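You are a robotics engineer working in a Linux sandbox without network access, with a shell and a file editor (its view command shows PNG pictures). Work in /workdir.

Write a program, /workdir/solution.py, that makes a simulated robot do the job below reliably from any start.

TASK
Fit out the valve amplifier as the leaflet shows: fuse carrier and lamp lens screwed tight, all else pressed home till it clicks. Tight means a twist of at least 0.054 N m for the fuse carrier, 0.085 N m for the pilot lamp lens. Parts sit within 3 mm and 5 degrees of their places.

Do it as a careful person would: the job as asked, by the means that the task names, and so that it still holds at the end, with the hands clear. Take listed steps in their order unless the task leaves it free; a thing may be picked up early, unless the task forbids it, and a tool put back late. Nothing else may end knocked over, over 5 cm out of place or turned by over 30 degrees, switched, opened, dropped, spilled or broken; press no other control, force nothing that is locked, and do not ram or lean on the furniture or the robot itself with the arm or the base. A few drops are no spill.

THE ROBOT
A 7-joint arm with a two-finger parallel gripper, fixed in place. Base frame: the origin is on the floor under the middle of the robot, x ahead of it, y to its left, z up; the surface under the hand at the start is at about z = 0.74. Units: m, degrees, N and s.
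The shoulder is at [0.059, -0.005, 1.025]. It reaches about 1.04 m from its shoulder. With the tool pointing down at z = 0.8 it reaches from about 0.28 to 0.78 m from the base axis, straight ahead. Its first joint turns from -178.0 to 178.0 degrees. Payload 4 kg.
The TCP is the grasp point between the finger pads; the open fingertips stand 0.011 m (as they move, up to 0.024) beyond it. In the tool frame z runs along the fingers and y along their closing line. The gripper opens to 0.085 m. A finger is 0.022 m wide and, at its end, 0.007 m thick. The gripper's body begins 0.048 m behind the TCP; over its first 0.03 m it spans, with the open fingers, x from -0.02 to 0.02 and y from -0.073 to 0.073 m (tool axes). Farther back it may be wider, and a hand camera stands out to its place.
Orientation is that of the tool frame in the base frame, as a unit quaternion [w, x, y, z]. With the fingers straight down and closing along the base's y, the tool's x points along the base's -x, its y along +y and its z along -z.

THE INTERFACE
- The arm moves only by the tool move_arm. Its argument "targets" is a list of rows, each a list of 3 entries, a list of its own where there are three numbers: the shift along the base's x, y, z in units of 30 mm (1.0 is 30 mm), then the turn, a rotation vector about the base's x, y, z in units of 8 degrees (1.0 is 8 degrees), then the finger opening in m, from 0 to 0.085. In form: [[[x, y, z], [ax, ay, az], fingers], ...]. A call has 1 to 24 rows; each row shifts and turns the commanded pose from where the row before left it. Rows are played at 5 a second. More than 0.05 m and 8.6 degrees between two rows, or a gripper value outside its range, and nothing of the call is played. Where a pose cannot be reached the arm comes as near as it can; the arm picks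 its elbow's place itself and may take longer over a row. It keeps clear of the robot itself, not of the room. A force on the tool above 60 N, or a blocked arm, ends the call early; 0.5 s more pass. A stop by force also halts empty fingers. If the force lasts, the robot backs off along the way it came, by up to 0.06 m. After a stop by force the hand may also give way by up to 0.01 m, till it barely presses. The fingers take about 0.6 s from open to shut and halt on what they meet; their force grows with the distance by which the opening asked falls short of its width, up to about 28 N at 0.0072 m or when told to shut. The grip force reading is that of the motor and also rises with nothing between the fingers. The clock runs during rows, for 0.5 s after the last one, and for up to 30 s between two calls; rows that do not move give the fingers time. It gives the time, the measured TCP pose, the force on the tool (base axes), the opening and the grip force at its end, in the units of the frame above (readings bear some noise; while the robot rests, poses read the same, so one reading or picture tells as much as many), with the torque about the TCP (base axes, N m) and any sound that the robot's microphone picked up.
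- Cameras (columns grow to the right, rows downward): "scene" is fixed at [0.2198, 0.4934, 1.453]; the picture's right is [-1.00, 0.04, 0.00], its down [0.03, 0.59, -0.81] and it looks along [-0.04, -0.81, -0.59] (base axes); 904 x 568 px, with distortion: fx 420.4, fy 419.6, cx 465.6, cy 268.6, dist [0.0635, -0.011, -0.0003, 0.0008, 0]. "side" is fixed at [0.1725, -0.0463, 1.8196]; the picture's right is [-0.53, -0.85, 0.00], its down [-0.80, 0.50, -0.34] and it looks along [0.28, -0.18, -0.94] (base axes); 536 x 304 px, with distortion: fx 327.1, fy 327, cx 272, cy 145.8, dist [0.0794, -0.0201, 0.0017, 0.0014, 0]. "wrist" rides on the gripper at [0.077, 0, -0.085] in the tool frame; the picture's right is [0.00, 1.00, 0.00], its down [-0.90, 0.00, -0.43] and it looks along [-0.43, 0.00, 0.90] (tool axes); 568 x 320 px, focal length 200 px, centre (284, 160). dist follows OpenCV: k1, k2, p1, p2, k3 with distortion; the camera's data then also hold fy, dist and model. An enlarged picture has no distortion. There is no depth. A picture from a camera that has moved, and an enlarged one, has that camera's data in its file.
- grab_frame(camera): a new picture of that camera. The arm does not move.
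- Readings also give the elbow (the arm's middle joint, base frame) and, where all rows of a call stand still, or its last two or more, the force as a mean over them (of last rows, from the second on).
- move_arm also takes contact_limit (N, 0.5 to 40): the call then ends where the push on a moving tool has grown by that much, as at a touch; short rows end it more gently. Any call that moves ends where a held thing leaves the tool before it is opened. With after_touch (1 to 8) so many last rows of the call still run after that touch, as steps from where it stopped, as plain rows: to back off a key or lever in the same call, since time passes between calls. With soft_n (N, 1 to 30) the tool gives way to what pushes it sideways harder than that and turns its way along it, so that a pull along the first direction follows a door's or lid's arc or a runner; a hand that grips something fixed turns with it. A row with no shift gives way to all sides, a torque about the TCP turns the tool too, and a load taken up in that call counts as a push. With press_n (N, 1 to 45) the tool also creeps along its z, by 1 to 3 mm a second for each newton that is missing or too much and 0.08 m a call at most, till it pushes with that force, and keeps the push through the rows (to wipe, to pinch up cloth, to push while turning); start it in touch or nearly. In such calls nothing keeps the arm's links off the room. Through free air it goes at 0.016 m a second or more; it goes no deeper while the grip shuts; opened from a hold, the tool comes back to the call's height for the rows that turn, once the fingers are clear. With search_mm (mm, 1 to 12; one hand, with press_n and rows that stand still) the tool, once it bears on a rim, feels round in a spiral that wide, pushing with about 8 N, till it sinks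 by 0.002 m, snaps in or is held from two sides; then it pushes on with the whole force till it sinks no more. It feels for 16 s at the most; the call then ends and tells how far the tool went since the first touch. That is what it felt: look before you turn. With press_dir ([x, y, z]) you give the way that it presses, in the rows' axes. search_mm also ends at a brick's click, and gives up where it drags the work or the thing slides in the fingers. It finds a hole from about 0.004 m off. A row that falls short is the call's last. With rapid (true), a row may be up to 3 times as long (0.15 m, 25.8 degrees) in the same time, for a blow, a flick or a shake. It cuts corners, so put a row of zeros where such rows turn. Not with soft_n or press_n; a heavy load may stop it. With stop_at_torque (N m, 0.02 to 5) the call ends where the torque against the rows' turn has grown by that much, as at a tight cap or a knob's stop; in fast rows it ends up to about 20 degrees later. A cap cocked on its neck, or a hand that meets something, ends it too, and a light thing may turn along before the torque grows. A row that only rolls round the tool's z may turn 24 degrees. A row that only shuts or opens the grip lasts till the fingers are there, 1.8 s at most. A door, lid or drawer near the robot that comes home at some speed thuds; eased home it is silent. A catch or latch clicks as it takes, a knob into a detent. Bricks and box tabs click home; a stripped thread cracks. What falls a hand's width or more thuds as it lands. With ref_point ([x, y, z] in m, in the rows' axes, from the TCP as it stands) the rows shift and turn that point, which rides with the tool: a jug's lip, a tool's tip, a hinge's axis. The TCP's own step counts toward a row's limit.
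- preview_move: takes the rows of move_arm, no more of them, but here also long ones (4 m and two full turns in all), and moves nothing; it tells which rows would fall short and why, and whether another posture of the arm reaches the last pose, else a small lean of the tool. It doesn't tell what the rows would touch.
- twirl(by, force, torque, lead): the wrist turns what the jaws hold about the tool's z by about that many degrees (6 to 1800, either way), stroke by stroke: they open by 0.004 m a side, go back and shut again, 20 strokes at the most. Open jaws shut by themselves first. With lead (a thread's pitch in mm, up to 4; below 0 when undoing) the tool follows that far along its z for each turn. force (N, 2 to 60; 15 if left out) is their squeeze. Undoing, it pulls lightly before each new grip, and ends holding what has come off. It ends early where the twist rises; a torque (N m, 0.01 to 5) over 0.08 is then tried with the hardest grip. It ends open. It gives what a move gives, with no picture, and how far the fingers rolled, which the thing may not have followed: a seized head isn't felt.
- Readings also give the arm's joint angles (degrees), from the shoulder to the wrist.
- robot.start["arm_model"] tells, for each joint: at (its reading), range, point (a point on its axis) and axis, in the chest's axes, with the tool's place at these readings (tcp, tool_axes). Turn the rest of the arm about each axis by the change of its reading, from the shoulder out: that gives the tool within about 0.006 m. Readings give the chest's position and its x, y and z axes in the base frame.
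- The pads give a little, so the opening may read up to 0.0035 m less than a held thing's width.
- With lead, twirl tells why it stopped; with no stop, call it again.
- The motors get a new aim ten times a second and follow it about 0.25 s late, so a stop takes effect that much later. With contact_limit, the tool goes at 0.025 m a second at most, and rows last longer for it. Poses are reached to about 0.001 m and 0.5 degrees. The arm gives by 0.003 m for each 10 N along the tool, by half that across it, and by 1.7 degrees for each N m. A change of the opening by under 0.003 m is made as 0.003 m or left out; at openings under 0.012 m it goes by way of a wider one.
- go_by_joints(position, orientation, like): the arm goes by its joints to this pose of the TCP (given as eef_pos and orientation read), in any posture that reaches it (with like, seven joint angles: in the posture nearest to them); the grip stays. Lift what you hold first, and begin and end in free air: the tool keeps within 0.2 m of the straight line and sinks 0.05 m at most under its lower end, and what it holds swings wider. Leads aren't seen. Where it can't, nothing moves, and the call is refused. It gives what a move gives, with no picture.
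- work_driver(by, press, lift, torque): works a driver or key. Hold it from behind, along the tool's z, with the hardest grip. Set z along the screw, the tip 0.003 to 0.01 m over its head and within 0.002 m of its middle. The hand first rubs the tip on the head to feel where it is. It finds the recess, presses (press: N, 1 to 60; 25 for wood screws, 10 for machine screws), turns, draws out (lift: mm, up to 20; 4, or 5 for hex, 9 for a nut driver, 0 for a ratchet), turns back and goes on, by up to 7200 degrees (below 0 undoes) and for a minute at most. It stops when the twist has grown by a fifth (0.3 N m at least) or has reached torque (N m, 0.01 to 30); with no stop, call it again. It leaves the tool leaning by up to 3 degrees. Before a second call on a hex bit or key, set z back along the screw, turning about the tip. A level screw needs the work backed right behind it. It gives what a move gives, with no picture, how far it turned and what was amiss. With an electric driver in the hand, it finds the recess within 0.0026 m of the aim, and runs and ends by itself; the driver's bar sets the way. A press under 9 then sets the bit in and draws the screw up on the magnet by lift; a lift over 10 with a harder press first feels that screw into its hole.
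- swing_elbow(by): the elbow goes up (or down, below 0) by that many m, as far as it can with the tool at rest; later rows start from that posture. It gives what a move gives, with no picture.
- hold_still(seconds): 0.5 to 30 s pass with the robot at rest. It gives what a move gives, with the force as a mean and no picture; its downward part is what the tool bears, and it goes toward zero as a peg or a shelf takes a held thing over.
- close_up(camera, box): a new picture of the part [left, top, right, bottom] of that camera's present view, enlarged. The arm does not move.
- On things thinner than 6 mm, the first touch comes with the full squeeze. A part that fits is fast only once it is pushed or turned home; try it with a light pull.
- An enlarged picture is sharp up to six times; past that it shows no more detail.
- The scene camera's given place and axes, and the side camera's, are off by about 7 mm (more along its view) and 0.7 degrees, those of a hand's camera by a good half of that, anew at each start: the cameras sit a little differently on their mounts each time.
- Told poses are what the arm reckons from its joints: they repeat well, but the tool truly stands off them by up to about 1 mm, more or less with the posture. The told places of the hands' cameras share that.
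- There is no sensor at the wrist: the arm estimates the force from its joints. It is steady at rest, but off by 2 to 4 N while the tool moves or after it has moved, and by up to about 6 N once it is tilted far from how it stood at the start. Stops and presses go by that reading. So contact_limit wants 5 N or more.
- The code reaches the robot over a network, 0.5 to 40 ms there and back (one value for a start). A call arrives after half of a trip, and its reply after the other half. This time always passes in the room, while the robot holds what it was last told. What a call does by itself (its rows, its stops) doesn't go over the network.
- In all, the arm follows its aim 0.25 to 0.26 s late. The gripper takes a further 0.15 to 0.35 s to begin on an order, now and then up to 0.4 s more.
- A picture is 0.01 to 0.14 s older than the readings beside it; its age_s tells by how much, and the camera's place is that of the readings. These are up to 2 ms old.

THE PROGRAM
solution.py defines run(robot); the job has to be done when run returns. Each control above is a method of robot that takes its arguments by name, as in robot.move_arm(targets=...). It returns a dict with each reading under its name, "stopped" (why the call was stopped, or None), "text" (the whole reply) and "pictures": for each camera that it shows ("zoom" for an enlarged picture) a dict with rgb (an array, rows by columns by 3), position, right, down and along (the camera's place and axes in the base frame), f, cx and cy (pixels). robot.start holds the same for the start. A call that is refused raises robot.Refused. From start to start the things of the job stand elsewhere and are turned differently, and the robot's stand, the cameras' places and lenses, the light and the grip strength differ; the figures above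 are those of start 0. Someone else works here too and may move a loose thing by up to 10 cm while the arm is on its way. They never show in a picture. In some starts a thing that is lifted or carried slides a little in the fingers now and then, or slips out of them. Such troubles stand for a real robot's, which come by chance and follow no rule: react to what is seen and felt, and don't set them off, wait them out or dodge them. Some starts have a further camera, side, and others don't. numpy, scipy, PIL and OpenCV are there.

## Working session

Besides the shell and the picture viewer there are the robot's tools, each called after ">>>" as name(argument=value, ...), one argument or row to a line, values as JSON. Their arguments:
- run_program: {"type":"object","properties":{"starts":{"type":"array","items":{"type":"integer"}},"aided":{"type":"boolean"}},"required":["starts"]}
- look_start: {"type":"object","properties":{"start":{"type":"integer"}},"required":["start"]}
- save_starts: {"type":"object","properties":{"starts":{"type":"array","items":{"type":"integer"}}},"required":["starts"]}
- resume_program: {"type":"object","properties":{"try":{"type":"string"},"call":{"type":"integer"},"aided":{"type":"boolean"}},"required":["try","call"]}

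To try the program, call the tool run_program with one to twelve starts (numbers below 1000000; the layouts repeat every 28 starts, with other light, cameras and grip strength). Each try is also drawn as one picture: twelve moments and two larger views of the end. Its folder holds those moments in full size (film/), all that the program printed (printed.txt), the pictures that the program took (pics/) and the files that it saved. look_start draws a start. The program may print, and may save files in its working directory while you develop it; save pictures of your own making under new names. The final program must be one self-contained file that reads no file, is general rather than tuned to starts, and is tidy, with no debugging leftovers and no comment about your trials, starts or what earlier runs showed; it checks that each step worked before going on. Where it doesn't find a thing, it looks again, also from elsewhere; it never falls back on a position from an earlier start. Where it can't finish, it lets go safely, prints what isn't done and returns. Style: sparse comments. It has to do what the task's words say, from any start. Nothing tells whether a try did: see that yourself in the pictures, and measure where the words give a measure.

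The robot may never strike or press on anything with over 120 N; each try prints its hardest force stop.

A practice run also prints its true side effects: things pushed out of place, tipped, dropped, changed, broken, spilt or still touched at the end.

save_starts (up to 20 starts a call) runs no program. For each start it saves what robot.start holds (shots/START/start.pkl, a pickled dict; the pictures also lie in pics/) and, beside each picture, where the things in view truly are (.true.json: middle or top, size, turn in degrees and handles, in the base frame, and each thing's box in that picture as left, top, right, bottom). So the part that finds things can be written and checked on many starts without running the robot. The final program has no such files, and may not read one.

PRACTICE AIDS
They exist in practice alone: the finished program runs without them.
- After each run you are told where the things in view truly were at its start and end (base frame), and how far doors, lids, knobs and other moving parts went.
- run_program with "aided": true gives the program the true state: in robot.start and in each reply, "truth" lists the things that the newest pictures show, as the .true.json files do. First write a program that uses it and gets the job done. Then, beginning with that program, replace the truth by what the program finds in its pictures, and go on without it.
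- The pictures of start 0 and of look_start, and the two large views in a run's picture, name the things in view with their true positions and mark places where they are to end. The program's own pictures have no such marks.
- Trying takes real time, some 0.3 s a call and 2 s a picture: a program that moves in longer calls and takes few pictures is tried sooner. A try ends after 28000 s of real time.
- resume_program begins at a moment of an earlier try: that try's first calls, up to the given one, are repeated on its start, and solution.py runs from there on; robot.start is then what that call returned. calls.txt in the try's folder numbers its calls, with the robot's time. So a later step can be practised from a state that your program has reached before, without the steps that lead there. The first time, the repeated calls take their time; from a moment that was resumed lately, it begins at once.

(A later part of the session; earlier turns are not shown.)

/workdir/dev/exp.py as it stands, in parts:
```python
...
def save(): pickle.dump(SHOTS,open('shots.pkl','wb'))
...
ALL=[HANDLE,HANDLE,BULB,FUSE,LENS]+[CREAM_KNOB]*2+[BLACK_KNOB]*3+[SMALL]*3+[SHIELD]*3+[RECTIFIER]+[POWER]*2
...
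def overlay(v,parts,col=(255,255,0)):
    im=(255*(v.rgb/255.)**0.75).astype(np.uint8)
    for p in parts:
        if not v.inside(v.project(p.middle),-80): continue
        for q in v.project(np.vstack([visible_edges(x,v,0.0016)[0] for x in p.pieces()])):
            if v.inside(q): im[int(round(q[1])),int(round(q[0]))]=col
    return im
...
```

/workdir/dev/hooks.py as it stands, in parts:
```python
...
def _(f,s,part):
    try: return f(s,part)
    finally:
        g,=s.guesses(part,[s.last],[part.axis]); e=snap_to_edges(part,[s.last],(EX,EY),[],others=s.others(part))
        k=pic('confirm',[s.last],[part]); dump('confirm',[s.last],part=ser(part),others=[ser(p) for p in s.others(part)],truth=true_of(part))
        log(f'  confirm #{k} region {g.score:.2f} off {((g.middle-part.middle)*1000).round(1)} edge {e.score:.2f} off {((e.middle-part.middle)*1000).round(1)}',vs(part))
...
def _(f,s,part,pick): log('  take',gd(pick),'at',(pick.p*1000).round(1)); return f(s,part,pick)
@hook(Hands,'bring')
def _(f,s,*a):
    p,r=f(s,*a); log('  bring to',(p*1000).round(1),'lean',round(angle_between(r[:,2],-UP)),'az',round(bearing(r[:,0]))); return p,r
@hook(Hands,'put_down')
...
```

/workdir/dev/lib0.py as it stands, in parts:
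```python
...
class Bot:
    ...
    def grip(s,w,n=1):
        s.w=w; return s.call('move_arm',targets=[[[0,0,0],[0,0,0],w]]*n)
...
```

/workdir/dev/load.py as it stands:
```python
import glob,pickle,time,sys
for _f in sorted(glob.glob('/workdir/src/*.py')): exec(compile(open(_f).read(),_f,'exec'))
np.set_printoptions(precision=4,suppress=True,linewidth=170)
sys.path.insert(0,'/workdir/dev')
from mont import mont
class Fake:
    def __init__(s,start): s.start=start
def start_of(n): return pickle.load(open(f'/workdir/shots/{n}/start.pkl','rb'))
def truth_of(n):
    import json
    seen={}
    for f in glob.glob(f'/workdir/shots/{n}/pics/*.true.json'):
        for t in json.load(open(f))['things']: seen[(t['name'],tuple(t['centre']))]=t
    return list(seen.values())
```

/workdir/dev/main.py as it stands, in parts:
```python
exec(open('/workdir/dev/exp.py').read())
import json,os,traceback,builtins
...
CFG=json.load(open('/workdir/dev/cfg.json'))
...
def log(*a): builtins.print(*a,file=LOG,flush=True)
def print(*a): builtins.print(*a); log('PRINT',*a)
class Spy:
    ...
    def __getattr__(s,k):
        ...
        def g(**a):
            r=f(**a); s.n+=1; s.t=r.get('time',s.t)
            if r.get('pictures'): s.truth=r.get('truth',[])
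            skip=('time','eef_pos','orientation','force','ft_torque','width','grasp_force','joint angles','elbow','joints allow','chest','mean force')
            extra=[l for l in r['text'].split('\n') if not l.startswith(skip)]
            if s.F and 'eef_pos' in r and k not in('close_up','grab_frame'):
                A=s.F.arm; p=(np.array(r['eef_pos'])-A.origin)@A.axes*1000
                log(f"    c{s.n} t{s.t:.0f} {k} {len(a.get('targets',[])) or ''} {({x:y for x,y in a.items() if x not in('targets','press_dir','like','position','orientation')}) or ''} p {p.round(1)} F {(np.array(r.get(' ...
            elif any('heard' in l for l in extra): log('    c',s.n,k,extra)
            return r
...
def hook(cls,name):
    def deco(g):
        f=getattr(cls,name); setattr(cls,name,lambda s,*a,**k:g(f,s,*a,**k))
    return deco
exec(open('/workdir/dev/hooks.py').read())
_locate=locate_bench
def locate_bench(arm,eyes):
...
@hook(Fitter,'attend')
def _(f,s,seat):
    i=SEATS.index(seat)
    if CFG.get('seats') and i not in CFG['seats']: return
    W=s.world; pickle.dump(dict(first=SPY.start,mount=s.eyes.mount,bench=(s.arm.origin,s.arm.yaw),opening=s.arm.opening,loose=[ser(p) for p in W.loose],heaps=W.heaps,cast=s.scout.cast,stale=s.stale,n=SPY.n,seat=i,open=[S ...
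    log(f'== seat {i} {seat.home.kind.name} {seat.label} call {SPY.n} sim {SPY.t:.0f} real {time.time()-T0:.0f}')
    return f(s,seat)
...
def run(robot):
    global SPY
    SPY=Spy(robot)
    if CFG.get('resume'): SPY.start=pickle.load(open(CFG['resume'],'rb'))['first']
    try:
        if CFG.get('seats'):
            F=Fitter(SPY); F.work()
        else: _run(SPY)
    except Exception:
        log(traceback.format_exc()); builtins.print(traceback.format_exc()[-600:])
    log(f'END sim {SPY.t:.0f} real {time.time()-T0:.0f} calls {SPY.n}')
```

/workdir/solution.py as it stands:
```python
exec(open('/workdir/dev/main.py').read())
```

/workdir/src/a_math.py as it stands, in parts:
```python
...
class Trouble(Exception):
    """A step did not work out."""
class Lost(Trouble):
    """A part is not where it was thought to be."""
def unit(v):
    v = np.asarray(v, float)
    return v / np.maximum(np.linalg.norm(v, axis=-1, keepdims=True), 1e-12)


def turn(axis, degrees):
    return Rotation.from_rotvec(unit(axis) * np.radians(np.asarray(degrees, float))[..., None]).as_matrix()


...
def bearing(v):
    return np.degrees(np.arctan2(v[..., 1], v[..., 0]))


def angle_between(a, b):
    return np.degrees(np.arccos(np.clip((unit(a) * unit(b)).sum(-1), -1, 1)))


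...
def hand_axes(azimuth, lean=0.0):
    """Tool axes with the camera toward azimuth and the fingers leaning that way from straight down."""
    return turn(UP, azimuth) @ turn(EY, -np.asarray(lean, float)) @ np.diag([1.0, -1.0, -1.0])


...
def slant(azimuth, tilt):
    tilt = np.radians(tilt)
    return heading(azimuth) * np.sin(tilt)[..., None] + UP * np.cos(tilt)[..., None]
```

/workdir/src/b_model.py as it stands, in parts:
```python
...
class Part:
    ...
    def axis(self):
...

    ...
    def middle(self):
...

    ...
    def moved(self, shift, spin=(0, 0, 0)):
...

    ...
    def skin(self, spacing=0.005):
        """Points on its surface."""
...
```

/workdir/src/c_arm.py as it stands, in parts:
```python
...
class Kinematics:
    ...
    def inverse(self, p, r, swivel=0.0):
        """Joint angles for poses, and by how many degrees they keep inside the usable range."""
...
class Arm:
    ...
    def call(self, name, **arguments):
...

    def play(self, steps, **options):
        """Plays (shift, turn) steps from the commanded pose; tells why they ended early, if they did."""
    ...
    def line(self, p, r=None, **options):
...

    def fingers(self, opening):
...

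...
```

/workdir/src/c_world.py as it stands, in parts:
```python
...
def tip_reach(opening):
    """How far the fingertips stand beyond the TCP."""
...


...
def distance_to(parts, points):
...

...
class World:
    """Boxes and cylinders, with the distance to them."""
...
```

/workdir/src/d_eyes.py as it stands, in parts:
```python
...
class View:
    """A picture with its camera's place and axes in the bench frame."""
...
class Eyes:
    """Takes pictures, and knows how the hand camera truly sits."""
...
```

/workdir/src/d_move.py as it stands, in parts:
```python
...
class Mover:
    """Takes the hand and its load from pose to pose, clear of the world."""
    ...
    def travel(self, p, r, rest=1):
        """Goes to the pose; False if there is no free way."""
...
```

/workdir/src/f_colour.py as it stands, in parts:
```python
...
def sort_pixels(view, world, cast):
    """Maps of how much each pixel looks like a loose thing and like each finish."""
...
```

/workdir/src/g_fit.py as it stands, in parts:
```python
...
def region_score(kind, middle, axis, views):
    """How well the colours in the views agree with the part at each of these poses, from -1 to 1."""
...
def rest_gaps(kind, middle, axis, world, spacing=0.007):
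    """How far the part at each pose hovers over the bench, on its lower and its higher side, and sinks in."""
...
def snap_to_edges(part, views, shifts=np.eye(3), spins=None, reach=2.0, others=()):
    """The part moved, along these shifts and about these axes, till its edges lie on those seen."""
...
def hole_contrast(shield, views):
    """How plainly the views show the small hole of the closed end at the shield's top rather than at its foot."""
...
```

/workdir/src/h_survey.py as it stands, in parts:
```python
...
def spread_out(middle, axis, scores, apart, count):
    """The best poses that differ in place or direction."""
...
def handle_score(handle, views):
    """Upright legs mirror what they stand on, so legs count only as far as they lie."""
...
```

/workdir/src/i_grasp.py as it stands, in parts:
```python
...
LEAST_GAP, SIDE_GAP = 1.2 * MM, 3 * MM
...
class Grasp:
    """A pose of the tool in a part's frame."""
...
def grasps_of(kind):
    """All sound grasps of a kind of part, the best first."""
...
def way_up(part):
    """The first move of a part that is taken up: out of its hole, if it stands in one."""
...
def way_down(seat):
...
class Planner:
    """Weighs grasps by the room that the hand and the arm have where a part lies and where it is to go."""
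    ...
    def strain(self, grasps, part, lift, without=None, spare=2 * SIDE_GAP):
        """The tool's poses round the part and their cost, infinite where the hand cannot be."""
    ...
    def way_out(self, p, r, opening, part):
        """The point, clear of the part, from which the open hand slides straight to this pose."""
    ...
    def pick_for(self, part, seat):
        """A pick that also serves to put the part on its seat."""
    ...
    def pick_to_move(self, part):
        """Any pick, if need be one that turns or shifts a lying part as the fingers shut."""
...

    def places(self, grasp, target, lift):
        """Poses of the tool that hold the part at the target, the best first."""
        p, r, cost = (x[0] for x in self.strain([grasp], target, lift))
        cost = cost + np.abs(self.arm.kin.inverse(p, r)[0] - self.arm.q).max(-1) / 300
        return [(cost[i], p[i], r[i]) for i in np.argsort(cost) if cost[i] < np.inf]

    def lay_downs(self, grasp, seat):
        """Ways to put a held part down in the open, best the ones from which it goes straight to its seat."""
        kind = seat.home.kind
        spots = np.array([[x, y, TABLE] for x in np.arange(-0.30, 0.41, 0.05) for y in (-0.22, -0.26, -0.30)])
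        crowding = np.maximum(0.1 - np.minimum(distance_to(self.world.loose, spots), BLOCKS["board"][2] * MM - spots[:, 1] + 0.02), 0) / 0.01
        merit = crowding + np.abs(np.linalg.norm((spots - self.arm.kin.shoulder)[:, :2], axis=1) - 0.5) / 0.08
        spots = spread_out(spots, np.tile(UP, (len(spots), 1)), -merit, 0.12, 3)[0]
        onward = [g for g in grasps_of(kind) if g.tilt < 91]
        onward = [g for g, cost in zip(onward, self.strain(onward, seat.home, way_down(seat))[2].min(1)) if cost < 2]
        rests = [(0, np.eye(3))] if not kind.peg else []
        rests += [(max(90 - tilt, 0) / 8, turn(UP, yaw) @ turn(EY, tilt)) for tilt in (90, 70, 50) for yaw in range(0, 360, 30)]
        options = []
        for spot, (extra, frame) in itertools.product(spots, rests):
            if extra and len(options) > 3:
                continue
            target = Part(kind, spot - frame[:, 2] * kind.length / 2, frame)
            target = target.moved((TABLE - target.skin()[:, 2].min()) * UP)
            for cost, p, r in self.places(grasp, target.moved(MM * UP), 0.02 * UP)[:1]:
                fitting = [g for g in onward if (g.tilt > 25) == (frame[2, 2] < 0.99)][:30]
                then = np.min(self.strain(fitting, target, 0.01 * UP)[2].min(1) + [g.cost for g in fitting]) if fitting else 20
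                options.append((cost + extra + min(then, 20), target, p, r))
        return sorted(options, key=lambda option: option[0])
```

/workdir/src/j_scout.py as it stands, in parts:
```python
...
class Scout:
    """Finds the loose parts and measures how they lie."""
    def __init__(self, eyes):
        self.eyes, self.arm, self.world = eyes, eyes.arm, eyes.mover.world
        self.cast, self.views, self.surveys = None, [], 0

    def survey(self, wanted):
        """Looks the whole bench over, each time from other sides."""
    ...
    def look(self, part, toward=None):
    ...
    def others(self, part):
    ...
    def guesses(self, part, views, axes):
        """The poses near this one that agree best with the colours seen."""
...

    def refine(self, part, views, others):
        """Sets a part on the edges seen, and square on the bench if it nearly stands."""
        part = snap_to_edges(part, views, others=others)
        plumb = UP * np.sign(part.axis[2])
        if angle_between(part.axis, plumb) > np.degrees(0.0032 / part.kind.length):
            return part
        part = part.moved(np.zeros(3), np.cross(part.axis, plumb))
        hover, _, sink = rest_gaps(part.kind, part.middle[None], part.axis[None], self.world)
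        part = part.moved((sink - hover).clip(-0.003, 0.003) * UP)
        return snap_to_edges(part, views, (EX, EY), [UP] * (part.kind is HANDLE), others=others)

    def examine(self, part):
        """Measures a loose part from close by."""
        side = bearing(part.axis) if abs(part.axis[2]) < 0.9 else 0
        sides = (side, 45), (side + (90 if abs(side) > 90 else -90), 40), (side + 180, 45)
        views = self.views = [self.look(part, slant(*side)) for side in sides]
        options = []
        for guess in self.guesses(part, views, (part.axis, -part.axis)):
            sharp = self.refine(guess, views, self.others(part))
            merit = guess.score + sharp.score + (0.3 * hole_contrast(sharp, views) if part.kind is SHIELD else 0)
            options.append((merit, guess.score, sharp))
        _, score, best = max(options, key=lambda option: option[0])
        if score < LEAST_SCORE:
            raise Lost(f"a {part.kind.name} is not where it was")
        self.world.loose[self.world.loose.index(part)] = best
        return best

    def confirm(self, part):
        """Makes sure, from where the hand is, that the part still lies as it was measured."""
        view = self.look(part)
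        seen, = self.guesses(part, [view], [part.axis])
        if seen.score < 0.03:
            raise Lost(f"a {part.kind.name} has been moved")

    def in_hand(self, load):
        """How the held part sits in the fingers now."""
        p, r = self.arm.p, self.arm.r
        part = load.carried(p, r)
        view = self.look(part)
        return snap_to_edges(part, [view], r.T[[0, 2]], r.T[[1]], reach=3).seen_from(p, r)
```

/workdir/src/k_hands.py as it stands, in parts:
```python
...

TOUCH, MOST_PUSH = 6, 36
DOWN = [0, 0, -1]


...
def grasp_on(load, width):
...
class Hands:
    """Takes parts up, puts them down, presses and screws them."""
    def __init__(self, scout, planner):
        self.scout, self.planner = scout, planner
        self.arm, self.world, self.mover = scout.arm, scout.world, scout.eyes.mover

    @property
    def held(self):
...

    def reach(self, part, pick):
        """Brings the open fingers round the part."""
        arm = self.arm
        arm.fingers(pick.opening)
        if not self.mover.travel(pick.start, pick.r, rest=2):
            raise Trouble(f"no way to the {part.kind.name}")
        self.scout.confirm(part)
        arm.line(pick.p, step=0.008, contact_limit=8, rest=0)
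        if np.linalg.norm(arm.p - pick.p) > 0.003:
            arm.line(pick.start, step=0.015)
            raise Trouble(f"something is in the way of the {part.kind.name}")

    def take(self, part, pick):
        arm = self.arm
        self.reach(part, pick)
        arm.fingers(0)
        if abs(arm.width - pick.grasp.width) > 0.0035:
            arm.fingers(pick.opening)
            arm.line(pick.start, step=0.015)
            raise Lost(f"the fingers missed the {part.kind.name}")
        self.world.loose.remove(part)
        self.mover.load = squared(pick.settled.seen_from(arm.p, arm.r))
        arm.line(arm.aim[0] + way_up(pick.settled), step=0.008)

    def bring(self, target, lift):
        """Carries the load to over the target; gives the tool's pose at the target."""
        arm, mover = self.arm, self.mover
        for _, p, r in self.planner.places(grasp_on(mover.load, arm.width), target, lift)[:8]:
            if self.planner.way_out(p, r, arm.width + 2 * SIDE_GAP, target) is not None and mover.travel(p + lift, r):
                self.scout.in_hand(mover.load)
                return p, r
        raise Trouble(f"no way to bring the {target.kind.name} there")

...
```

```bash
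cd /workdir; cat > dev/off.py <<'E'
exec(open('/workdir/dev/exp.py').read())
import os
from PIL import Image
KN={k.name:k for k in ALL}
def des(t): return Part(KN[t[0]],*t[1:])
def mkview(s):
    v=View.__new__(View); v.picture=s; v.rgb=s['rgb']; v.focal=np.array([s['f'],s.get('fy',s['f'])]); v.centre=np.array([s['cx'],s['cy']])-0.5
    v.dist=s.get('dist'); v.at=s['at']; v.axes=s['axes']; v.hand=s.get('hand'); return v
def loaddump(f):
    D=pickle.load(open(f,'rb')); W=World(); W.unseen=[]
    D['V']=[sort_pixels(mkview(s),W,D['cast']) for s in D['views']]
    S=Scout.__new__(Scout); S.world=W; S.cast=D['cast']; D['S']=S
    if 'part' in D: D['P']=des(D['part']); W.loose=[D['P']]+[des(t) for t in D.get('others',[])]
    return D
def dumps(pat,kind): return sorted(glob.glob(f'/workdir/runs/{pat}*/*_{kind}.pkl'))
def nm(f): return '/'.join(f.split('/')[-2:]).replace('_start','s').split('_')[0]
E
cat > dev/t15.py <<'E'
exec(open('/workdir/dev/off.py').read())
for f in dumps(sys.argv[1],'confirm'):
    D=loaddump(f); S,P,V=D['S'],D['P'],D['V']; out=[]
    x,y,z=V[0].hand[1].T; fw=unit(x*[1,1,0]); sd=np.cross(UP,fw)
    for sh in (0*fw,0.006*fw,0.006*sd,0.012*fw,0.03*fw,0.035*sd+0.02*fw,-0.035*sd+0.02*fw):
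        Q=P.moved(sh); e=snap_to_edges(Q,V,(EX,EY),[],others=S.others(P),reach=1.5)
        r=handle_score(Q,V) if Q.kind is HANDLE else region_score(Q.kind,Q.middle[None],Q.axis[None],V)[0]
        out.append(f"{r:5.2f}/{e.score:.2f}")
    print(nm(f),f"{P.kind.name[:9]:9s}",' '.join(out))
E
python3 dev/t15.py 015 | awk 'NR==1||NR>6'
```

```text
015s10/002 pilot bul -0.07/0.26 -0.37/0.13 -0.38/0.07 -0.41/0.07 -0.43/0.06 -0.42/0.03 -0.41/0.04
015s10/020 fuse carr  0.41/0.39  0.12/0.09  0.12/0.04 -0.04/0.10 -0.46/0.03 -0.44/0.04 -0.55/0.05
015s10/024 lamp lens  0.48/0.39  0.12/0.07  0.08/0.04 -0.08/0.06 -0.54/0.04 -0.58/0.02 -0.58/0.02
015s10/028 cream kno  0.09/0.36 -0.17/0.09 -0.21/0.07 -0.40/0.04 -0.39/0.07 -0.32/0.05 -0.45/0.02
015s10/032 black kno  0.51/0.28  0.21/0.06 -0.01/0.04 -0.05/0.05 -0.49/0.03 -0.56/0.02 -0.56/0.02
015s10/036 black kno  0.50/0.29  0.26/0.08  0.05/0.03 -0.06/0.04 -0.50/0.05 -0.40/0.02 -0.56/0.02
015s10/040 black kno  0.46/0.22  0.37/0.09  0.08/0.03  0.16/0.06 -0.38/0.06 -0.37/0.05 -0.35/0.06
015s10/044 cream kno -0.01/0.28 -0.21/0.06 -0.32/0.02 -0.33/0.05 -0.39/0.04 -0.46/0.03 -0.46/0.04
015s10/047 cream kno  0.04/0.27 -0.14/0.08 -0.26/0.02 -0.31/0.06 -0.39/0.05 -0.45/0.05 -0.45/0.02
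015s10/051 small val  0.33/0.33  0.22/0.08  0.03/0.03  0.10/0.09 -0.31/0.04 -0.52/0.01 -0.37/0.02
015s10/055 small val  0.33/0.35  0.20/0.10  0.09/0.03  0.05/0.07 -0.32/0.05 -0.52/0.02 -0.55/0.02
015s10/059 small val  0.39/0.31  0.28/0.08  0.10/0.05  0.12/0.05 -0.49/0.07 -0.52/0.06 -0.52/0.05
015s10/063 valve shi  0.17/0.34 -0.08/0.10  0.04/0.02 -0.20/0.06 -0.43/0.03 -0.45/0.01 -0.46/0.03
015s10/067 valve shi  0.48/0.37  0.36/0.17  0.20/0.02  0.28/0.16  0.06/0.12 -0.44/0.01 -0.46/0.02
015s10/071 valve shi  0.40/0.38  0.36/0.25  0.07/0.01  0.26/0.20  0.07/0.16 -0.34/0.02 -0.32/0.02
015s10/075 rectifier -0.06/0.19 -0.27/0.02 -0.15/0.04 -0.31/0.05 -0.41/0.00 -0.48/0.02 -0.47/0.02
015s10/078 rectifier -0.06/0.18 -0.20/0.07 -0.13/0.19 -0.27/0.05 -0.39/-0.00 -0.43/0.03 -0.31/0.00
015s10/081 rectifier -0.03/0.19 -0.28/0.02 -0.13/0.21 -0.30/0.04 -0.42/0.02 -0.48/0.04 -0.48/0.01
015s10/084 rectifier  0.01/0.19 -0.22/0.04 -0.10/0.04 -0.27/0.05 -0.41/0.02 -0.48/0.02 -0.42/0.01
015s10/088 power val  0.13/0.18 -0.07/0.06  0.03/0.01 -0.15/0.07 -0.39/0.05 -0.48/0.01 -0.38/0.02
015s10/093 power val  0.30/0.18  0.30/0.09  0.24/0.05  0.31/0.07  0.18/0.06 -0.11/0.01 -0.16/0.01
015s10/095 power val  0.31/0.24  0.23/0.11  0.15/0.09  0.05/0.12 -0.13/0.05 -0.49/0.00 -0.48/0.04
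015s10/117 handle     0.16/0.19  0.15/0.13 -0.27/0.11  0.16/0.12  0.02/0.16 -0.18/0.05 -0.38/0.02
015s10/121 handle     0.18/0.18  0.15/0.12 -0.30/0.07  0.16/0.12 -0.01/0.16 -0.39/0.02 -0.38/0.04
```

```bash
cd /workdir; cat > dev/t16.py <<'E'
exec(open('/workdir/dev/off.py').read())
rng=np.random.default_rng(1)
for f in dumps(sys.argv[1],'examine'):
    if len(sys.argv)>2 and int(f.split('/')[-1][:3]) not in eval(sys.argv[2]): continue
    D=loaddump(f); S,P,V=D['S'],D['P'],D['V']; t=D.get('truth')
    if not t: continue
    g=S.guesses(P,V,[P.axis])[0]; out=[f"guess {g.score:.2f} {angle_between(g.axis,UP):.1f}"]
    for reach in (2,3.5,5):
        t0=time.time(); e=snap_to_edges(g,V,others=S.others(P),reach=reach)
        out.append(f"| {e.score:.2f} {((e.middle-t['c'])*1000).round(1)} {angle_between(e.axis,UP):.1f}")
    print(nm(f),f"{P.kind.name[:9]:9s} {t['tilt']}",' '.join(out),'%.2f'%(time.time()-t0))
E
python3 dev/t16.py 015 "(1,19,23,27,31,50,54,62,66,70,74,87,92,94)"
```

```text
015s10/001 pilot bul 0 guess 0.45 10.7 | 0.26 [-0.8  1.1 -0.8] 4.2 | 0.26 [-0.8  1.2 -0.8] 4.2 | 0.26 [-0.8  1.2 -0.9] 4.1 0.04
015s10/019 fuse carr 0 guess 0.70 2.4 | 0.37 [-1.6  1.2 -0.4] 1.2 | 0.37 [-1.6  1.2 -0.4] 1.1 | 0.37 [-1.6  1.2 -0.4] 1.1 0.05
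015s10/023 lamp lens 0 guess 0.94 3.9 | 0.33 [-1.5  1.1  0.2] 0.7 | 0.32 [-1.5  1.1  0.2] 0.8 | 0.32 [-1.5  1.1  0.2] 0.8 0.07
015s10/027 cream kno 0 guess 0.56 0.9 | 0.36 [-1.1  1.2  0.5] 2.0 | 0.37 [-1.1  1.2  0.5] 2.0 | 0.36 [-1.   1.2  0.5] 2.3 0.07
015s10/031 black kno 0 guess 0.82 0.7 | 0.32 [-1.   0.7  0.9] 2.3 | 0.32 [-1.   0.7  0.9] 2.3 | 0.32 [-1.   0.7  0.9] 2.2 0.07
015s10/050 small val 0 guess 0.69 2.9 | 0.34 [-0.9  1.   0. ] 0.4 | 0.34 [-0.9  1.   0. ] 0.4 | 0.34 [-0.9  1.   0. ] 0.4 0.08
015s10/054 small val 0 guess 0.68 2.6 | 0.31 [-0.1  1.1  0.2] 0.3 | 0.31 [-0.1  1.1  0.2] 0.3 | 0.31 [-0.1  1.1  0.2] 0.3 0.08
015s10/062 valve shi 0 guess 0.40 2.8 | 0.38 [-0.2  1.2  0.2] 0.3 | 0.38 [-0.2  1.2  0.2] 0.2 | 0.38 [-0.2  1.2  0.2] 0.3 0.10
015s10/066 valve shi 90 guess 0.63 89.6 | 0.41 [-0.4  1.7  0.1] 89.6 | 0.41 [-0.4  1.7  0.1] 89.6 | 0.41 [-0.4  1.7  0.1] 89.6 0.08
015s10/070 valve shi 90 guess 0.65 89.1 | 0.38 [-1.1  1.3  0.1] 89.8 | 0.38 [-1.1  1.3  0.1] 89.8 | 0.20 [-2.   2.1 -2.6] 84.7 0.08
015s10/074 rectifier 0 guess 0.45 3.1 | 0.24 [-0.4  1.7  0.9] 0.6 | 0.24 [-0.4  1.7  0.9] 0.6 | 0.24 [-0.4  1.7  0.9] 0.6 0.17
015s10/087 power val 32 guess 0.44 22.3 | 0.13 [-0.3  1.1  1.8] 24.2 | 0.16 [0.2 1.1 0.1] 29.0 | 0.16 [0.2 1.1 0.1] 29.0 0.13
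015s10/092 power val 92 guess 0.62 91.2 | 0.24 [-1.4  1.   1.1] 91.7 | 0.24 [-1.4  1.   1.1] 91.7 | 0.24 [-1.4  1.   1.1] 91.7 0.13
015s10/094 power val 92 guess 0.65 89.5 | 0.24 [-0.9  1.3  0.6] 91.5 | 0.24 [-0.9  1.3  0.6] 91.5 | 0.24 [-0.9  1.3  0.6] 91.5 0.13
```

```bash
cd /workdir; cat > dev/t17.py <<'E'
exec(open('/workdir/dev/off.py').read())
rng=np.random.default_rng(1)
D=loaddump(glob.glob(sys.argv[1])[0]); S,P,V=D['S'],D['P'],D['V']; t=D.get('truth'); print(t)
g=S.guesses(P,V,[P.axis])[0]; R=[]
for i in range(24):
    e=snap_to_edges(g.moved(rng.normal(size=3)*0.0012,rng.normal(size=3)*0.07),V,others=S.others(P),reach=3); R.append(e)
R.sort(key=lambda e:-e.score)
for e in R[:12]: print(f"{e.score:.3f} {((e.middle-t['c'])*1000).round(1)} {angle_between(e.axis,UP):.1f} {bearing(e.axis):.0f}",np.round(rest_gaps(e.kind,e.middle[None],e.axis[None],S.world),4).T*1000)
Image.fromarray(np.hstack([overlay(v,[R[0]]) for v in V])).save('/workdir/tmp/a.png')
E
python3 dev/t17.py "runs/015*/087_examine.pkl"
```

```text
{'name': 'black-based power valve', 'centre': [0.679, -0.226, 0.79], 'size': [0.032, 0.032, 0.083], 'yaw': 143.0, 'tilt': 32, 'foot_top_z': [0.746, 0.835], 'c': array([-0.2044, -0.0194,  0.7894])}
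0.195 [-1.   1.1  0.3] 31.0 2 [[0.  0.5 3.3]]
0.193 [-1.   1.2  0.3] 30.8 1 [[0.  0.6 3.2]]
0.191 [-1.   1.2  0.2] 30.9 2 [[0.  0.5 3.3]]
0.159 [0.3 1.1 0.2] 28.7 2 [[0.  0.7 2.6]]
0.158 [ 0.8  1.  -0.1] 27.6 2 [[0.  0.2 3.2]]
0.158 [0.3 1.1 0.3] 28.6 2 [[0.  0.7 2.5]]
0.157 [0.3 1.2 0.2] 28.6 2 [[0.  0.7 2.6]]
0.157 [0.3 1.2 0.2] 28.5 2 [[0.  0.7 2.6]]
0.156 [0.2 1.1 0.1] 28.9 2 [[0.  0.6 2.7]]
0.156 [0.3 1.1 0.3] 28.5 2 [[0.  0.7 2.6]]
0.155 [0.3 1.1 0.2] 28.7 2 [[0.  0.6 2.6]]
0.154 [ 1.   1.1 -0.6] 26.3 2 [[0. 0. 4.]]
```

View /workdir/tmp/a.png

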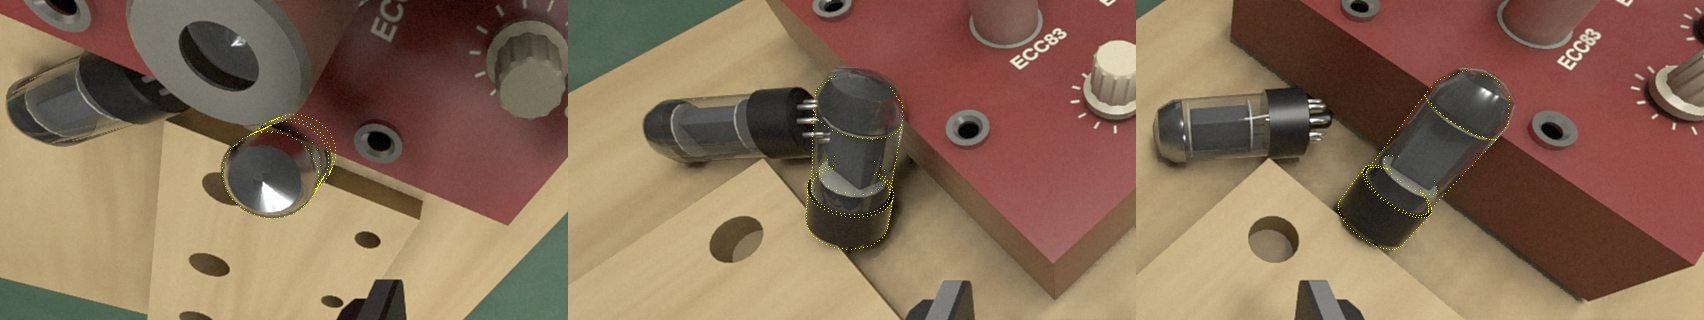

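```bash
cd /workdir; python3 - <<'E'
s=open('src/j_scout.py').read()
a=s.index('    def refine'); b=s.index('    def in_hand')
s=s[:a]+'''    def refine(self, part, views, others):
        """Sets a part on the edges seen, and square on the bench if it nearly stands."""
        chance = np.random.default_rng(0)
        best = snap_to_edges(part, views, others=others)
        for shift, spin in chance.normal(size=(16, 2, 3)):
            trial = snap_to_edges(best.moved(1.2 * MM * shift, 0.07 * spin), views, reach=3, others=others)
            best = max(best, trial, key=lambda option: option.score)
        plumb = UP * np.sign(best.axis[2])
        if angle_between(best.axis, plumb) > np.degrees(0.0032 / best.kind.length):
            return best
        best = best.moved(np.zeros(3), np.cross(best.axis, plumb))
        return snap_to_edges(best, views, spins=[UP] * (best.kind is HANDLE), reach=1, others=others)

    def measure(self, part, views):
        """The part as the views show it, whichever end is up; None if it is not there."""
        guesses = self.guesses(part, views, (part.axis, -part.axis))
        least = max(max(guess.score for guess in guesses) - 0.15, 0.5 * LEAST_SCORE)
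        options = []
        for guess in guesses:
            if guess.score >= least:
                sharp = self.refine(guess, views, self.others(part))
                hole = hole_contrast(sharp, views) if part.kind is SHIELD else 0
                options.append((guess.score + sharp.score + 0.3 * hole, sharp))
        return max(options, key=lambda option: option[0], default=(0, None))[1]

    def examine(self, part):
        """Measures a loose part from close by."""
        side = bearing(part.axis) if abs(part.axis[2]) < 0.9 else 0
        sides = (side, 45), (side + (90 if abs(side) > 90 else -90), 40), (side + 180, 45)
        self.views = [self.look(part, slant(*side)) for side in sides]
        seen = self.measure(part, self.views)
        if seen is None or seen.score < 0.09:
            raise Lost(f"a {part.kind.name} is not where it was")
        self.world.loose[self.world.loose.index(part)] = seen
        return seen

    def confirm(self, part):
        """Makes sure, from where the hand is, that the part still lies as it was measured."""
        if self.doubted is not None and np.linalg.norm(self.doubted.middle - part.middle) < 0.002:
            return
        view = self.look(part)
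        colours = self.guesses(part, [view], [part.axis])[0].score
        edges = snap_to_edges(part, [view], (EX, EY), [], reach=1.5, others=self.others(part)).score
        if colours < -0.2 or edges < max(0.45 * part.score, 0.08):
            self.doubted = part
            raise Trouble(f"a {part.kind.name} seems to have been moved")

'''+s[b:]
s=s.replace("self.cast, self.views, self.surveys = None, [], 0","self.cast, self.doubted, self.surveys = None, None, 0")
open('src/j_scout.py','w').write(s)

s=open('src/i_grasp.py').read()
a=s.index('    def places')
s=s[:a]+'''    def places(self, grasp, target, lift):
        """Poses of the tool that hold the part at the target, the best first."""
        p, r, cost = (x[0] for x in self.strain([grasp], target, lift))
        cost = cost + np.abs(self.arm.kin.inverse(p, r)[0] - self.arm.q).max(-1) / 300 + 12 * np.abs(r[:, 2, 1])
        return [(cost[i], p[i], r[i]) for i in np.argsort(cost) if cost[i] < np.inf]

    def open_spots(self):
        """A few places on the table, well away from the other parts and in easy reach."""
        spots = np.array([[x, y, TABLE] for x in np.arange(-0.30, 0.41, 0.05) for y in (-0.23, -0.26, -0.29)])
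        crowding = np.maximum(0.1 - distance_to(self.world.loose, spots), 0) / 0.01
        stretch = np.abs(np.linalg.norm((spots - self.arm.kin.shoulder)[:, :2], axis=1) - 0.5) / 0.08
        return spread_out(spots, np.tile(UP, (len(spots), 1)), -crowding - stretch - (spots[:, 1] < -0.28), 0.12, 3)[0]

    def lay_downs(self, grasp, seat):
        """Ways to put a held part down in the open, best the ones from which it goes straight to its seat."""
        kind = seat.home.kind
        onward = [g for g in grasps_of(kind) if g.tilt < 91]
        onward = [g for g, cost in zip(onward, self.strain(onward, seat.home, way_down(seat))[2].min(1)) if cost < 2]
        spots, options = self.open_spots(), []
        for tilts in ((90,) if kind.peg else (0, 90), (72,), (55,)):
            for spot, tilt, yaw in itertools.product(spots, tilts, range(0, 360, 30)):
                if yaw and not tilt:
                    continue
                frame = turn(UP, yaw) @ turn(EY, tilt)
                target = Part(kind, spot - frame[:, 2] * kind.length / 2, frame)
                target = target.moved((TABLE - target.skin()[:, 2].min()) * UP)
                rolling_off = abs(target.axis[0]) * (1 if tilt == 90 else 20)
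                for cost, p, r in self.places(grasp, target.moved(MM * UP), 0.02 * UP)[:1]:
                    fitting = [g for g in onward if (g.tilt > 25) == (tilt > 0)][:40]
                    then = min(self.strain(fitting, target, 0.01 * UP)[2].min(1) + [g.cost for g in fitting]
                               if fitting else [20])
                    options.append((cost + rolling_off + min(then, 20), target, p, r))
            if options:
                break
        return sorted(options, key=lambda option: option[0])


'''
open('src/i_grasp.py','w').write(s)

s=open('src/k_hands.py').read()
s=s.replace('''TOUCH, MOST_PUSH = 6, 36
DOWN = [0, 0, -1]
''','''TOUCH, PROBE, MOST_PUSH = 6, 10, 36  # N
STIFFNESS = 1.5 / MM
''')
s=s.replace('''scout.world, scout.eyes.mover
''','''scout.world, scout.eyes.mover
        self.idle_force = np.zeros(3)
''')
a=s.index('    def bring')
s=s[:a]+'''    def hover(self, grasp, target, lift):
        """Brings the hand to over the target; gives the tool's pose at the target."""
        arm = self.arm
        for _, p, r in self.planner.places(grasp, target, lift)[:8]:
            leaves = not grasp.width or self.planner.way_out(p, r, grasp.width + 2 * SIDE_GAP, target) is not None
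            if leaves and self.mover.travel(p + lift, r, rest=2):
                self.idle_force, arm.snapped = arm.force, False
                return p, r
        raise Trouble(f"no way to the seat of the {target.kind.name}")

    def ease(self):
        """Takes the push off."""
        self.arm.line(self.arm.p + 0.5 * MM * UP, self.arm.r)

    def let_go(self):
        """Opens and draws back; gives the part as it was left."""
        arm, part = self.arm, self.held
        self.ease()
        self.mover.load = None
        for spare in (0.014, 0.009, 2 * SIDE_GAP):
            opening = min(arm.width + spare, FULL_OPEN)
            away = self.planner.way_out(arm.p, arm.r, opening, part)
            if away is not None:
                break
        arm.fingers(opening)
        arm.play([STILL] * 2)
        arm.line(arm.p - 0.04 * arm.r[:, 2] if away is None else away, step=0.012)
        self.world.loose.append(part)
        return part

    def put_down(self, seat):
        """Lays the load in the open, from where it can be taken to its seat."""
        arm, mover = self.arm, self.mover
        for _, target, p, r in self.planner.lay_downs(grasp_on(mover.load, arm.width), seat)[:8]:
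            if mover.travel(p + 0.015 * UP, r):
                arm.line(p - 4 * MM * UP, step=0.004, contact_limit=TOUCH)
                return self.let_go()
        raise Trouble("no room to put the part down")

    def push(self, over, floor, most):
        """Pushes down step by step till it clicks, the tool is at that height or the force is that much.

        The arm yields sideways as it pushes; each step takes that back, so that it stays over the point.
        """
        arm = self.arm
        for _ in range(45):
            force = arm.force - self.idle_force
            if arm.snapped or arm.p[2] < floor or force[2] > most:
                break
            drift = (arm.p - over - force / STIFFNESS) * [1, 1, 0] * (force[2] > 2)
            arm.play([(-0.5 * drift.clip(-0.003, 0.003) - 2 * MM * UP, np.zeros(3)), STILL])

    def insert(self, seat):
        """Sets the load into its seat and, unless it is to be screwed, presses it home."""
        arm, mover = self.arm, self.mover
        p, r = self.hover(grasp_on(mover.load, arm.width), seat.home, way_down(seat))
        self.scout.in_hand(mover.load)
        depth = seat.rim - seat.home.foot[2]
        arm.line(p - MM * UP, r, step=0.005, contact_limit=TOUCH, rest=0)
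        touched = arm.p[2]
        self.push(p, p[2] - 0.003, PROBE)
        if not arm.snapped and arm.p[2] > max(touched - 1.5 * MM, p[2] + 0.6 * depth):
            self.ease()
            arm.play([STILL] * 4, press_n=PROBE, press_dir=(-UP).tolist(), search_mm=6)
            if not arm.snapped and arm.p[2] > touched - 1.2 * MM:
                arm.line(p + way_down(seat), r, step=0.008)
                raise Trouble("it does not find its way in")
            if seat.home.kind.length < 0.05:
                p = np.r_[arm.p[:2], p[2]]
        if not seat.torque:
            self.push(p, p[2] - 0.003, MOST_PUSH)

    def press_on(self, part, seat):
        """Presses a part that stands in its seat home with the shut fingertips."""
        arm = self.arm
        self.world.loose.remove(part)
        try:
            arm.line(arm.p + 0.02 * UP, step=0.01)
            arm.fingers(0)
            tip = seat.home.kind.length * UP - tip_reach(0) * hand_axes(0, 6)[:, 2]
            p, r = self.hover(Grasp(tip, hand_axes(0, 6), 0), seat.home, 0.03 * UP)
        finally:
            self.world.loose.append(part)
        arm.line(p, r, step=0.005, contact_limit=TOUCH, rest=0)
        self.push(p, p[2] - 0.003, MOST_PUSH)
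        home = arm.snapped or abs(arm.p[2] - p[2]) < 1.2 * MM
        self.ease()
        arm.line(p + 0.03 * UP, r, step=0.01)
        if not home:
            raise Trouble("it does not click home")

    def regrip(self, part):
        """Takes a part that stands in its seat from straight above."""
        pick = self.planner.pick(part, lambda grasps: np.where([grasp.tilt < 6 for grasp in grasps], 0, np.inf))
        if pick is None:
            raise Trouble("no room to turn it")
        self.grip(part, pick)
        self.idle_force = self.arm.force

    def screw(self, seat):
        """Turns the load home till the wrist feels the torque."""
        arm, rolled = self.arm, 0
        self.push(arm.p, arm.p[2] - 0.005, 4)
        for _ in range(3):
            reply = arm.call("twirl", by=900, force=25, torque=seat.torque, lead=1.0)
            arm.opening = arm.width
            rolled += reply["fingers rolled"]
            if "rose to the torque" in reply["text"]:
                break
        else:
            raise Trouble("it does not get tight")
        if rolled < 500 and self.held.foot[2] > seat.home.foot[2] + 1.5 * MM:
            arm.call("twirl", by=-rolled - 120, force=25, lead=-1.0)
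            arm.fingers(0)
            raise Trouble("it sticks on its thread")


'''
s=s.replace('''    def reach(self, part, pick):
        """Brings the open fingers round the part."""''','''    def grip(self, part, pick):''')
s=s.replace('''
    def take(self, part, pick):
        arm = self.arm
        self.reach(part, pick)
        arm.fingers(0)
''','''        arm.fingers(0)
''')
s=s.replace('''        arm.line(arm.aim[0] + way_up(pick.settled), step=0.008)
''','''
    def take(self, part, pick):
        self.grip(part, pick)
        self.arm.line(self.arm.aim[0] + way_up(pick.settled), step=0.008)
''')
open('src/k_hands.py','w').write(s)
E
cat > src/l_main.py <<'E'
# ---------------------------------------------------------------- the job

ATTEMPTS = 7
FITS_OVER = {LENS: BULB, SHIELD: SMALL}


def stands_in(part, seat):
    return (np.linalg.norm((part.foot - seat.home.foot)[:2]) < 0.003 and angle_between(part.axis, UP) < 5
            and part.foot[2] < seat.rim - 0.002)


class Fitter:
    def __init__(self, robot):
        self.arm, self.world = Arm(robot), World()
        self.mover = Mover(self.arm, self.world)
        self.eyes = Eyes(self.mover)
        self.scout, self.planner = Scout(self.eyes), Planner(self.arm, self.world)
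        self.hands = Hands(self.scout, self.planner)
        self.open_seats = list(SEATS)
        self.stale = True

    def parts_for(self, seat):
        """The loose parts that suit the seat; it looks from up to three sets of places for them."""
        for surveys in itertools.count():
            parts = [part for part in self.world.loose if part.kind is seat.home.kind]
            if parts and not self.stale or surveys == 3:
                return parts
            self.scout.survey([seat.home.kind for seat in self.open_seats])
            self.stale = False

    def move_out(self, part):
        """Lays a part in the open, if the hand can get at it."""
        pick = self.planner.pick_to_move(part)
        if pick is None:
            return None
        self.hands.take(part, pick)
        return self.hands.put_down(next(seat for seat in self.open_seats if seat.home.kind is part.kind))

    def clear_way(self, part):
        """Moves a neighbour that keeps the hand from the part."""
        loose = self.world.loose
        for other in sorted(loose, key=lambda other: distance_to([other], part.middle))[1:5]:
            loose.remove(other)
            helps = self.planner.pick_to_move(part)
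            loose.append(other)
            if helps and self.move_out(self.scout.examine(other)):
                return
        raise Trouble(f"the {part.kind.name} is out of the hand's reach")

    def fetch(self, part, seat):
        """Gets a measured part into the hand, held so that it can go on its seat."""
        for _ in range(4):
            pick = self.planner.pick_for(part, seat)
            if pick:
                return self.hands.take(part, pick)
            part = self.scout.examine(self.move_out(part) or self.clear_way(part) or part)
        raise Trouble(f"no grasp suits the {part.kind.name}")

    def choose(self, parts, seat):
        def cost(part):
            pick = self.planner.pick_for(part, seat)
            return -1 if stands_in(part, seat) else pick.cost if pick else 100 - part.score
        return min(parts, key=cost) if len(parts) > 1 else parts[0]

    def fit(self, seat, parts, afresh):
        """Puts one of the parts on the seat; unless afresh, one that already stands in it is only made fast."""
        arm, hands = self.arm, self.hands
        part, clicked = self.scout.examine(self.choose(parts, seat)), False
        if afresh or not stands_in(part, seat):
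            self.fetch(part, seat)
            hands.insert(seat)
            clicked = arm.snapped
            if not seat.torque or grasp_on(self.mover.load, arm.width).tilt > 6:
                part = hands.let_go()
        if seat.torque:
            if self.mover.load is None:
                hands.regrip(self.scout.examine(part))
            hands.screw(seat)
            part = hands.let_go()
        elif not clicked:
            hands.press_on(part, seat)
        self.world.loose.remove(part)
        self.world.fitted.append(seat.home)
        self.open_seats.remove(seat)

    def recover(self, seat):
        """Frees the hand after a mishap."""
        arm, mover = self.arm, self.mover
        if mover.load is not None and arm.width < 0.004:
            mover.load, self.stale = None, True
        if mover.load is not None and stands_in(self.hands.held, seat):
            self.hands.let_go()
        if mover.load is not None:
            self.hands.put_down(next(seat for seat in self.open_seats if seat.home.kind is mover.load.kind))

    def attend(self, seat):
        if any(other.home.kind is FITS_OVER.get(seat.home.kind) and other.label == seat.label
               for other in self.open_seats):
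            return
        for attempt in range(ATTEMPTS):
            try:
                self.recover(seat)
                parts = self.parts_for(seat)
                return parts and self.fit(seat, parts, afresh=attempt % 3 == 2)
            except Trouble as trouble:
                print(f"{seat.home.kind.name}, {seat.label}: {trouble}")
                self.stale |= isinstance(trouble, Lost)

    def work(self):
        locate_bench(self.arm, self.eyes)
        for seat in SEATS:
            self.attend(seat)
        self.mover.travel(np.array([0, -0.2, 1.0]), hand_axes(90))


def run(robot):
    fitter = Fitter(robot)
    fitter.work()
    for seat in fitter.open_seats:
        print(f"not done: {seat.home.kind.name}, {seat.label}")
E
python3 - <<'E'
s=open('/workdir/dev/hooks.py').read()
s=s.replace("@hook(Hands,'bring')","@hook(Hands,'hover')").replace("'  bring to'","'  hover'")
s=s.replace("def _(f,s,seat):\n    f(s,seat)","def _(f,s,seat,*a,**k):\n    f(s,seat,*a,**k)")
s=s.replace("    try: return f(s,part)\n    finally:\n","    s.last=None\n    try: return f(s,part)\n    finally:\n      if s.last is not None:\n")
s+='''
@hook(Hands,'press_on')
def _(f,s,*a): print('(press_on)'); return f(s,*a)
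@hook(Fitter,'clear_way')
def _(f,s,*a): log('  clear_way'); return f(s,*a)
class Abort(Exception): pass
@hook(Fitter,'recover')
def _(f,s,*a):
    if time.time()-T0>CFG.get('limit',3000): raise Abort('time')
    return f(s,*a)
'''
open('/workdir/dev/hooks.py','w').write(s)
s=open('/workdir/dev/main.py').read()
s=s.replace("r=f(**a); s.n+=1;","t0=time.time(); r=f(**a); s.w[k]=s.w.get(k,0)+time.time()-t0; s.n+=1;").replace("s.n=0;","s.n=0; s.w={};")
s=s.replace("calls {SPY.n}')","calls {SPY.n} cpu {time.process_time():.0f} wait {({k:round(v) for k,v in SPY.w.items()})}')")
s=s.replace("            skip=(","            if k=='twirl': log('KEYS',[x for x in r])\n            skip=(")
open('/workdir/dev/main.py','w').write(s)
s=open('/workdir/src/k_hands.py').read()
s=s.replace('rolled += reply["fingers rolled"]','rolled += float(reply["text"].split("fingers rolled:")[1].split()[0])')
open('/workdir/src/k_hands.py','w').write(s)
E
python3 -c "exec(open('/workdir/dev/load.py').read())"; python3 dev/t13.py "(2,6)" | grep -i "MOVE\|stuck"; echo '{"cached":1,"limit":2400}' > dev/cfg.json; rm -rf runs/015_start10/pics runs/015_start10/1*_survey.pkl
```

```text
fuse carrie [456.6 -60.1 749.4] az -180 tilt  91.8 -> MOVE tilt  90 cam- w 18 open 34 h 32 lean   2 cost 4.7 nudge 0 0 to [ 400.  -290.   749.2] az  -90 tilt  90.0 3.6 0.7s
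power valve [-213.4   16.3  769.3] az  -90 tilt  90.4 -> MOVE tilt  75 cam- w 32 open 38 h 9 lean  21 cost 5.2 nudge 0 0 to [ 350.  -260.   755.9] az  -90 tilt  90.0 1.9 1.5s
fuse carrie [236.3 109.2 762.2] az  -47 tilt  85.5 -> STUCK 0.6s
power valve [-219.6   52.8  769.1] az  134 tilt  92.3 -> MOVE tilt 110 cam+ w 29 open 45 h 70 lean  18 cost 4.5 nudge 0 0 to [ 350.  -260.   755.9] az  -30 tilt  90.0 2.3 1.3s
```

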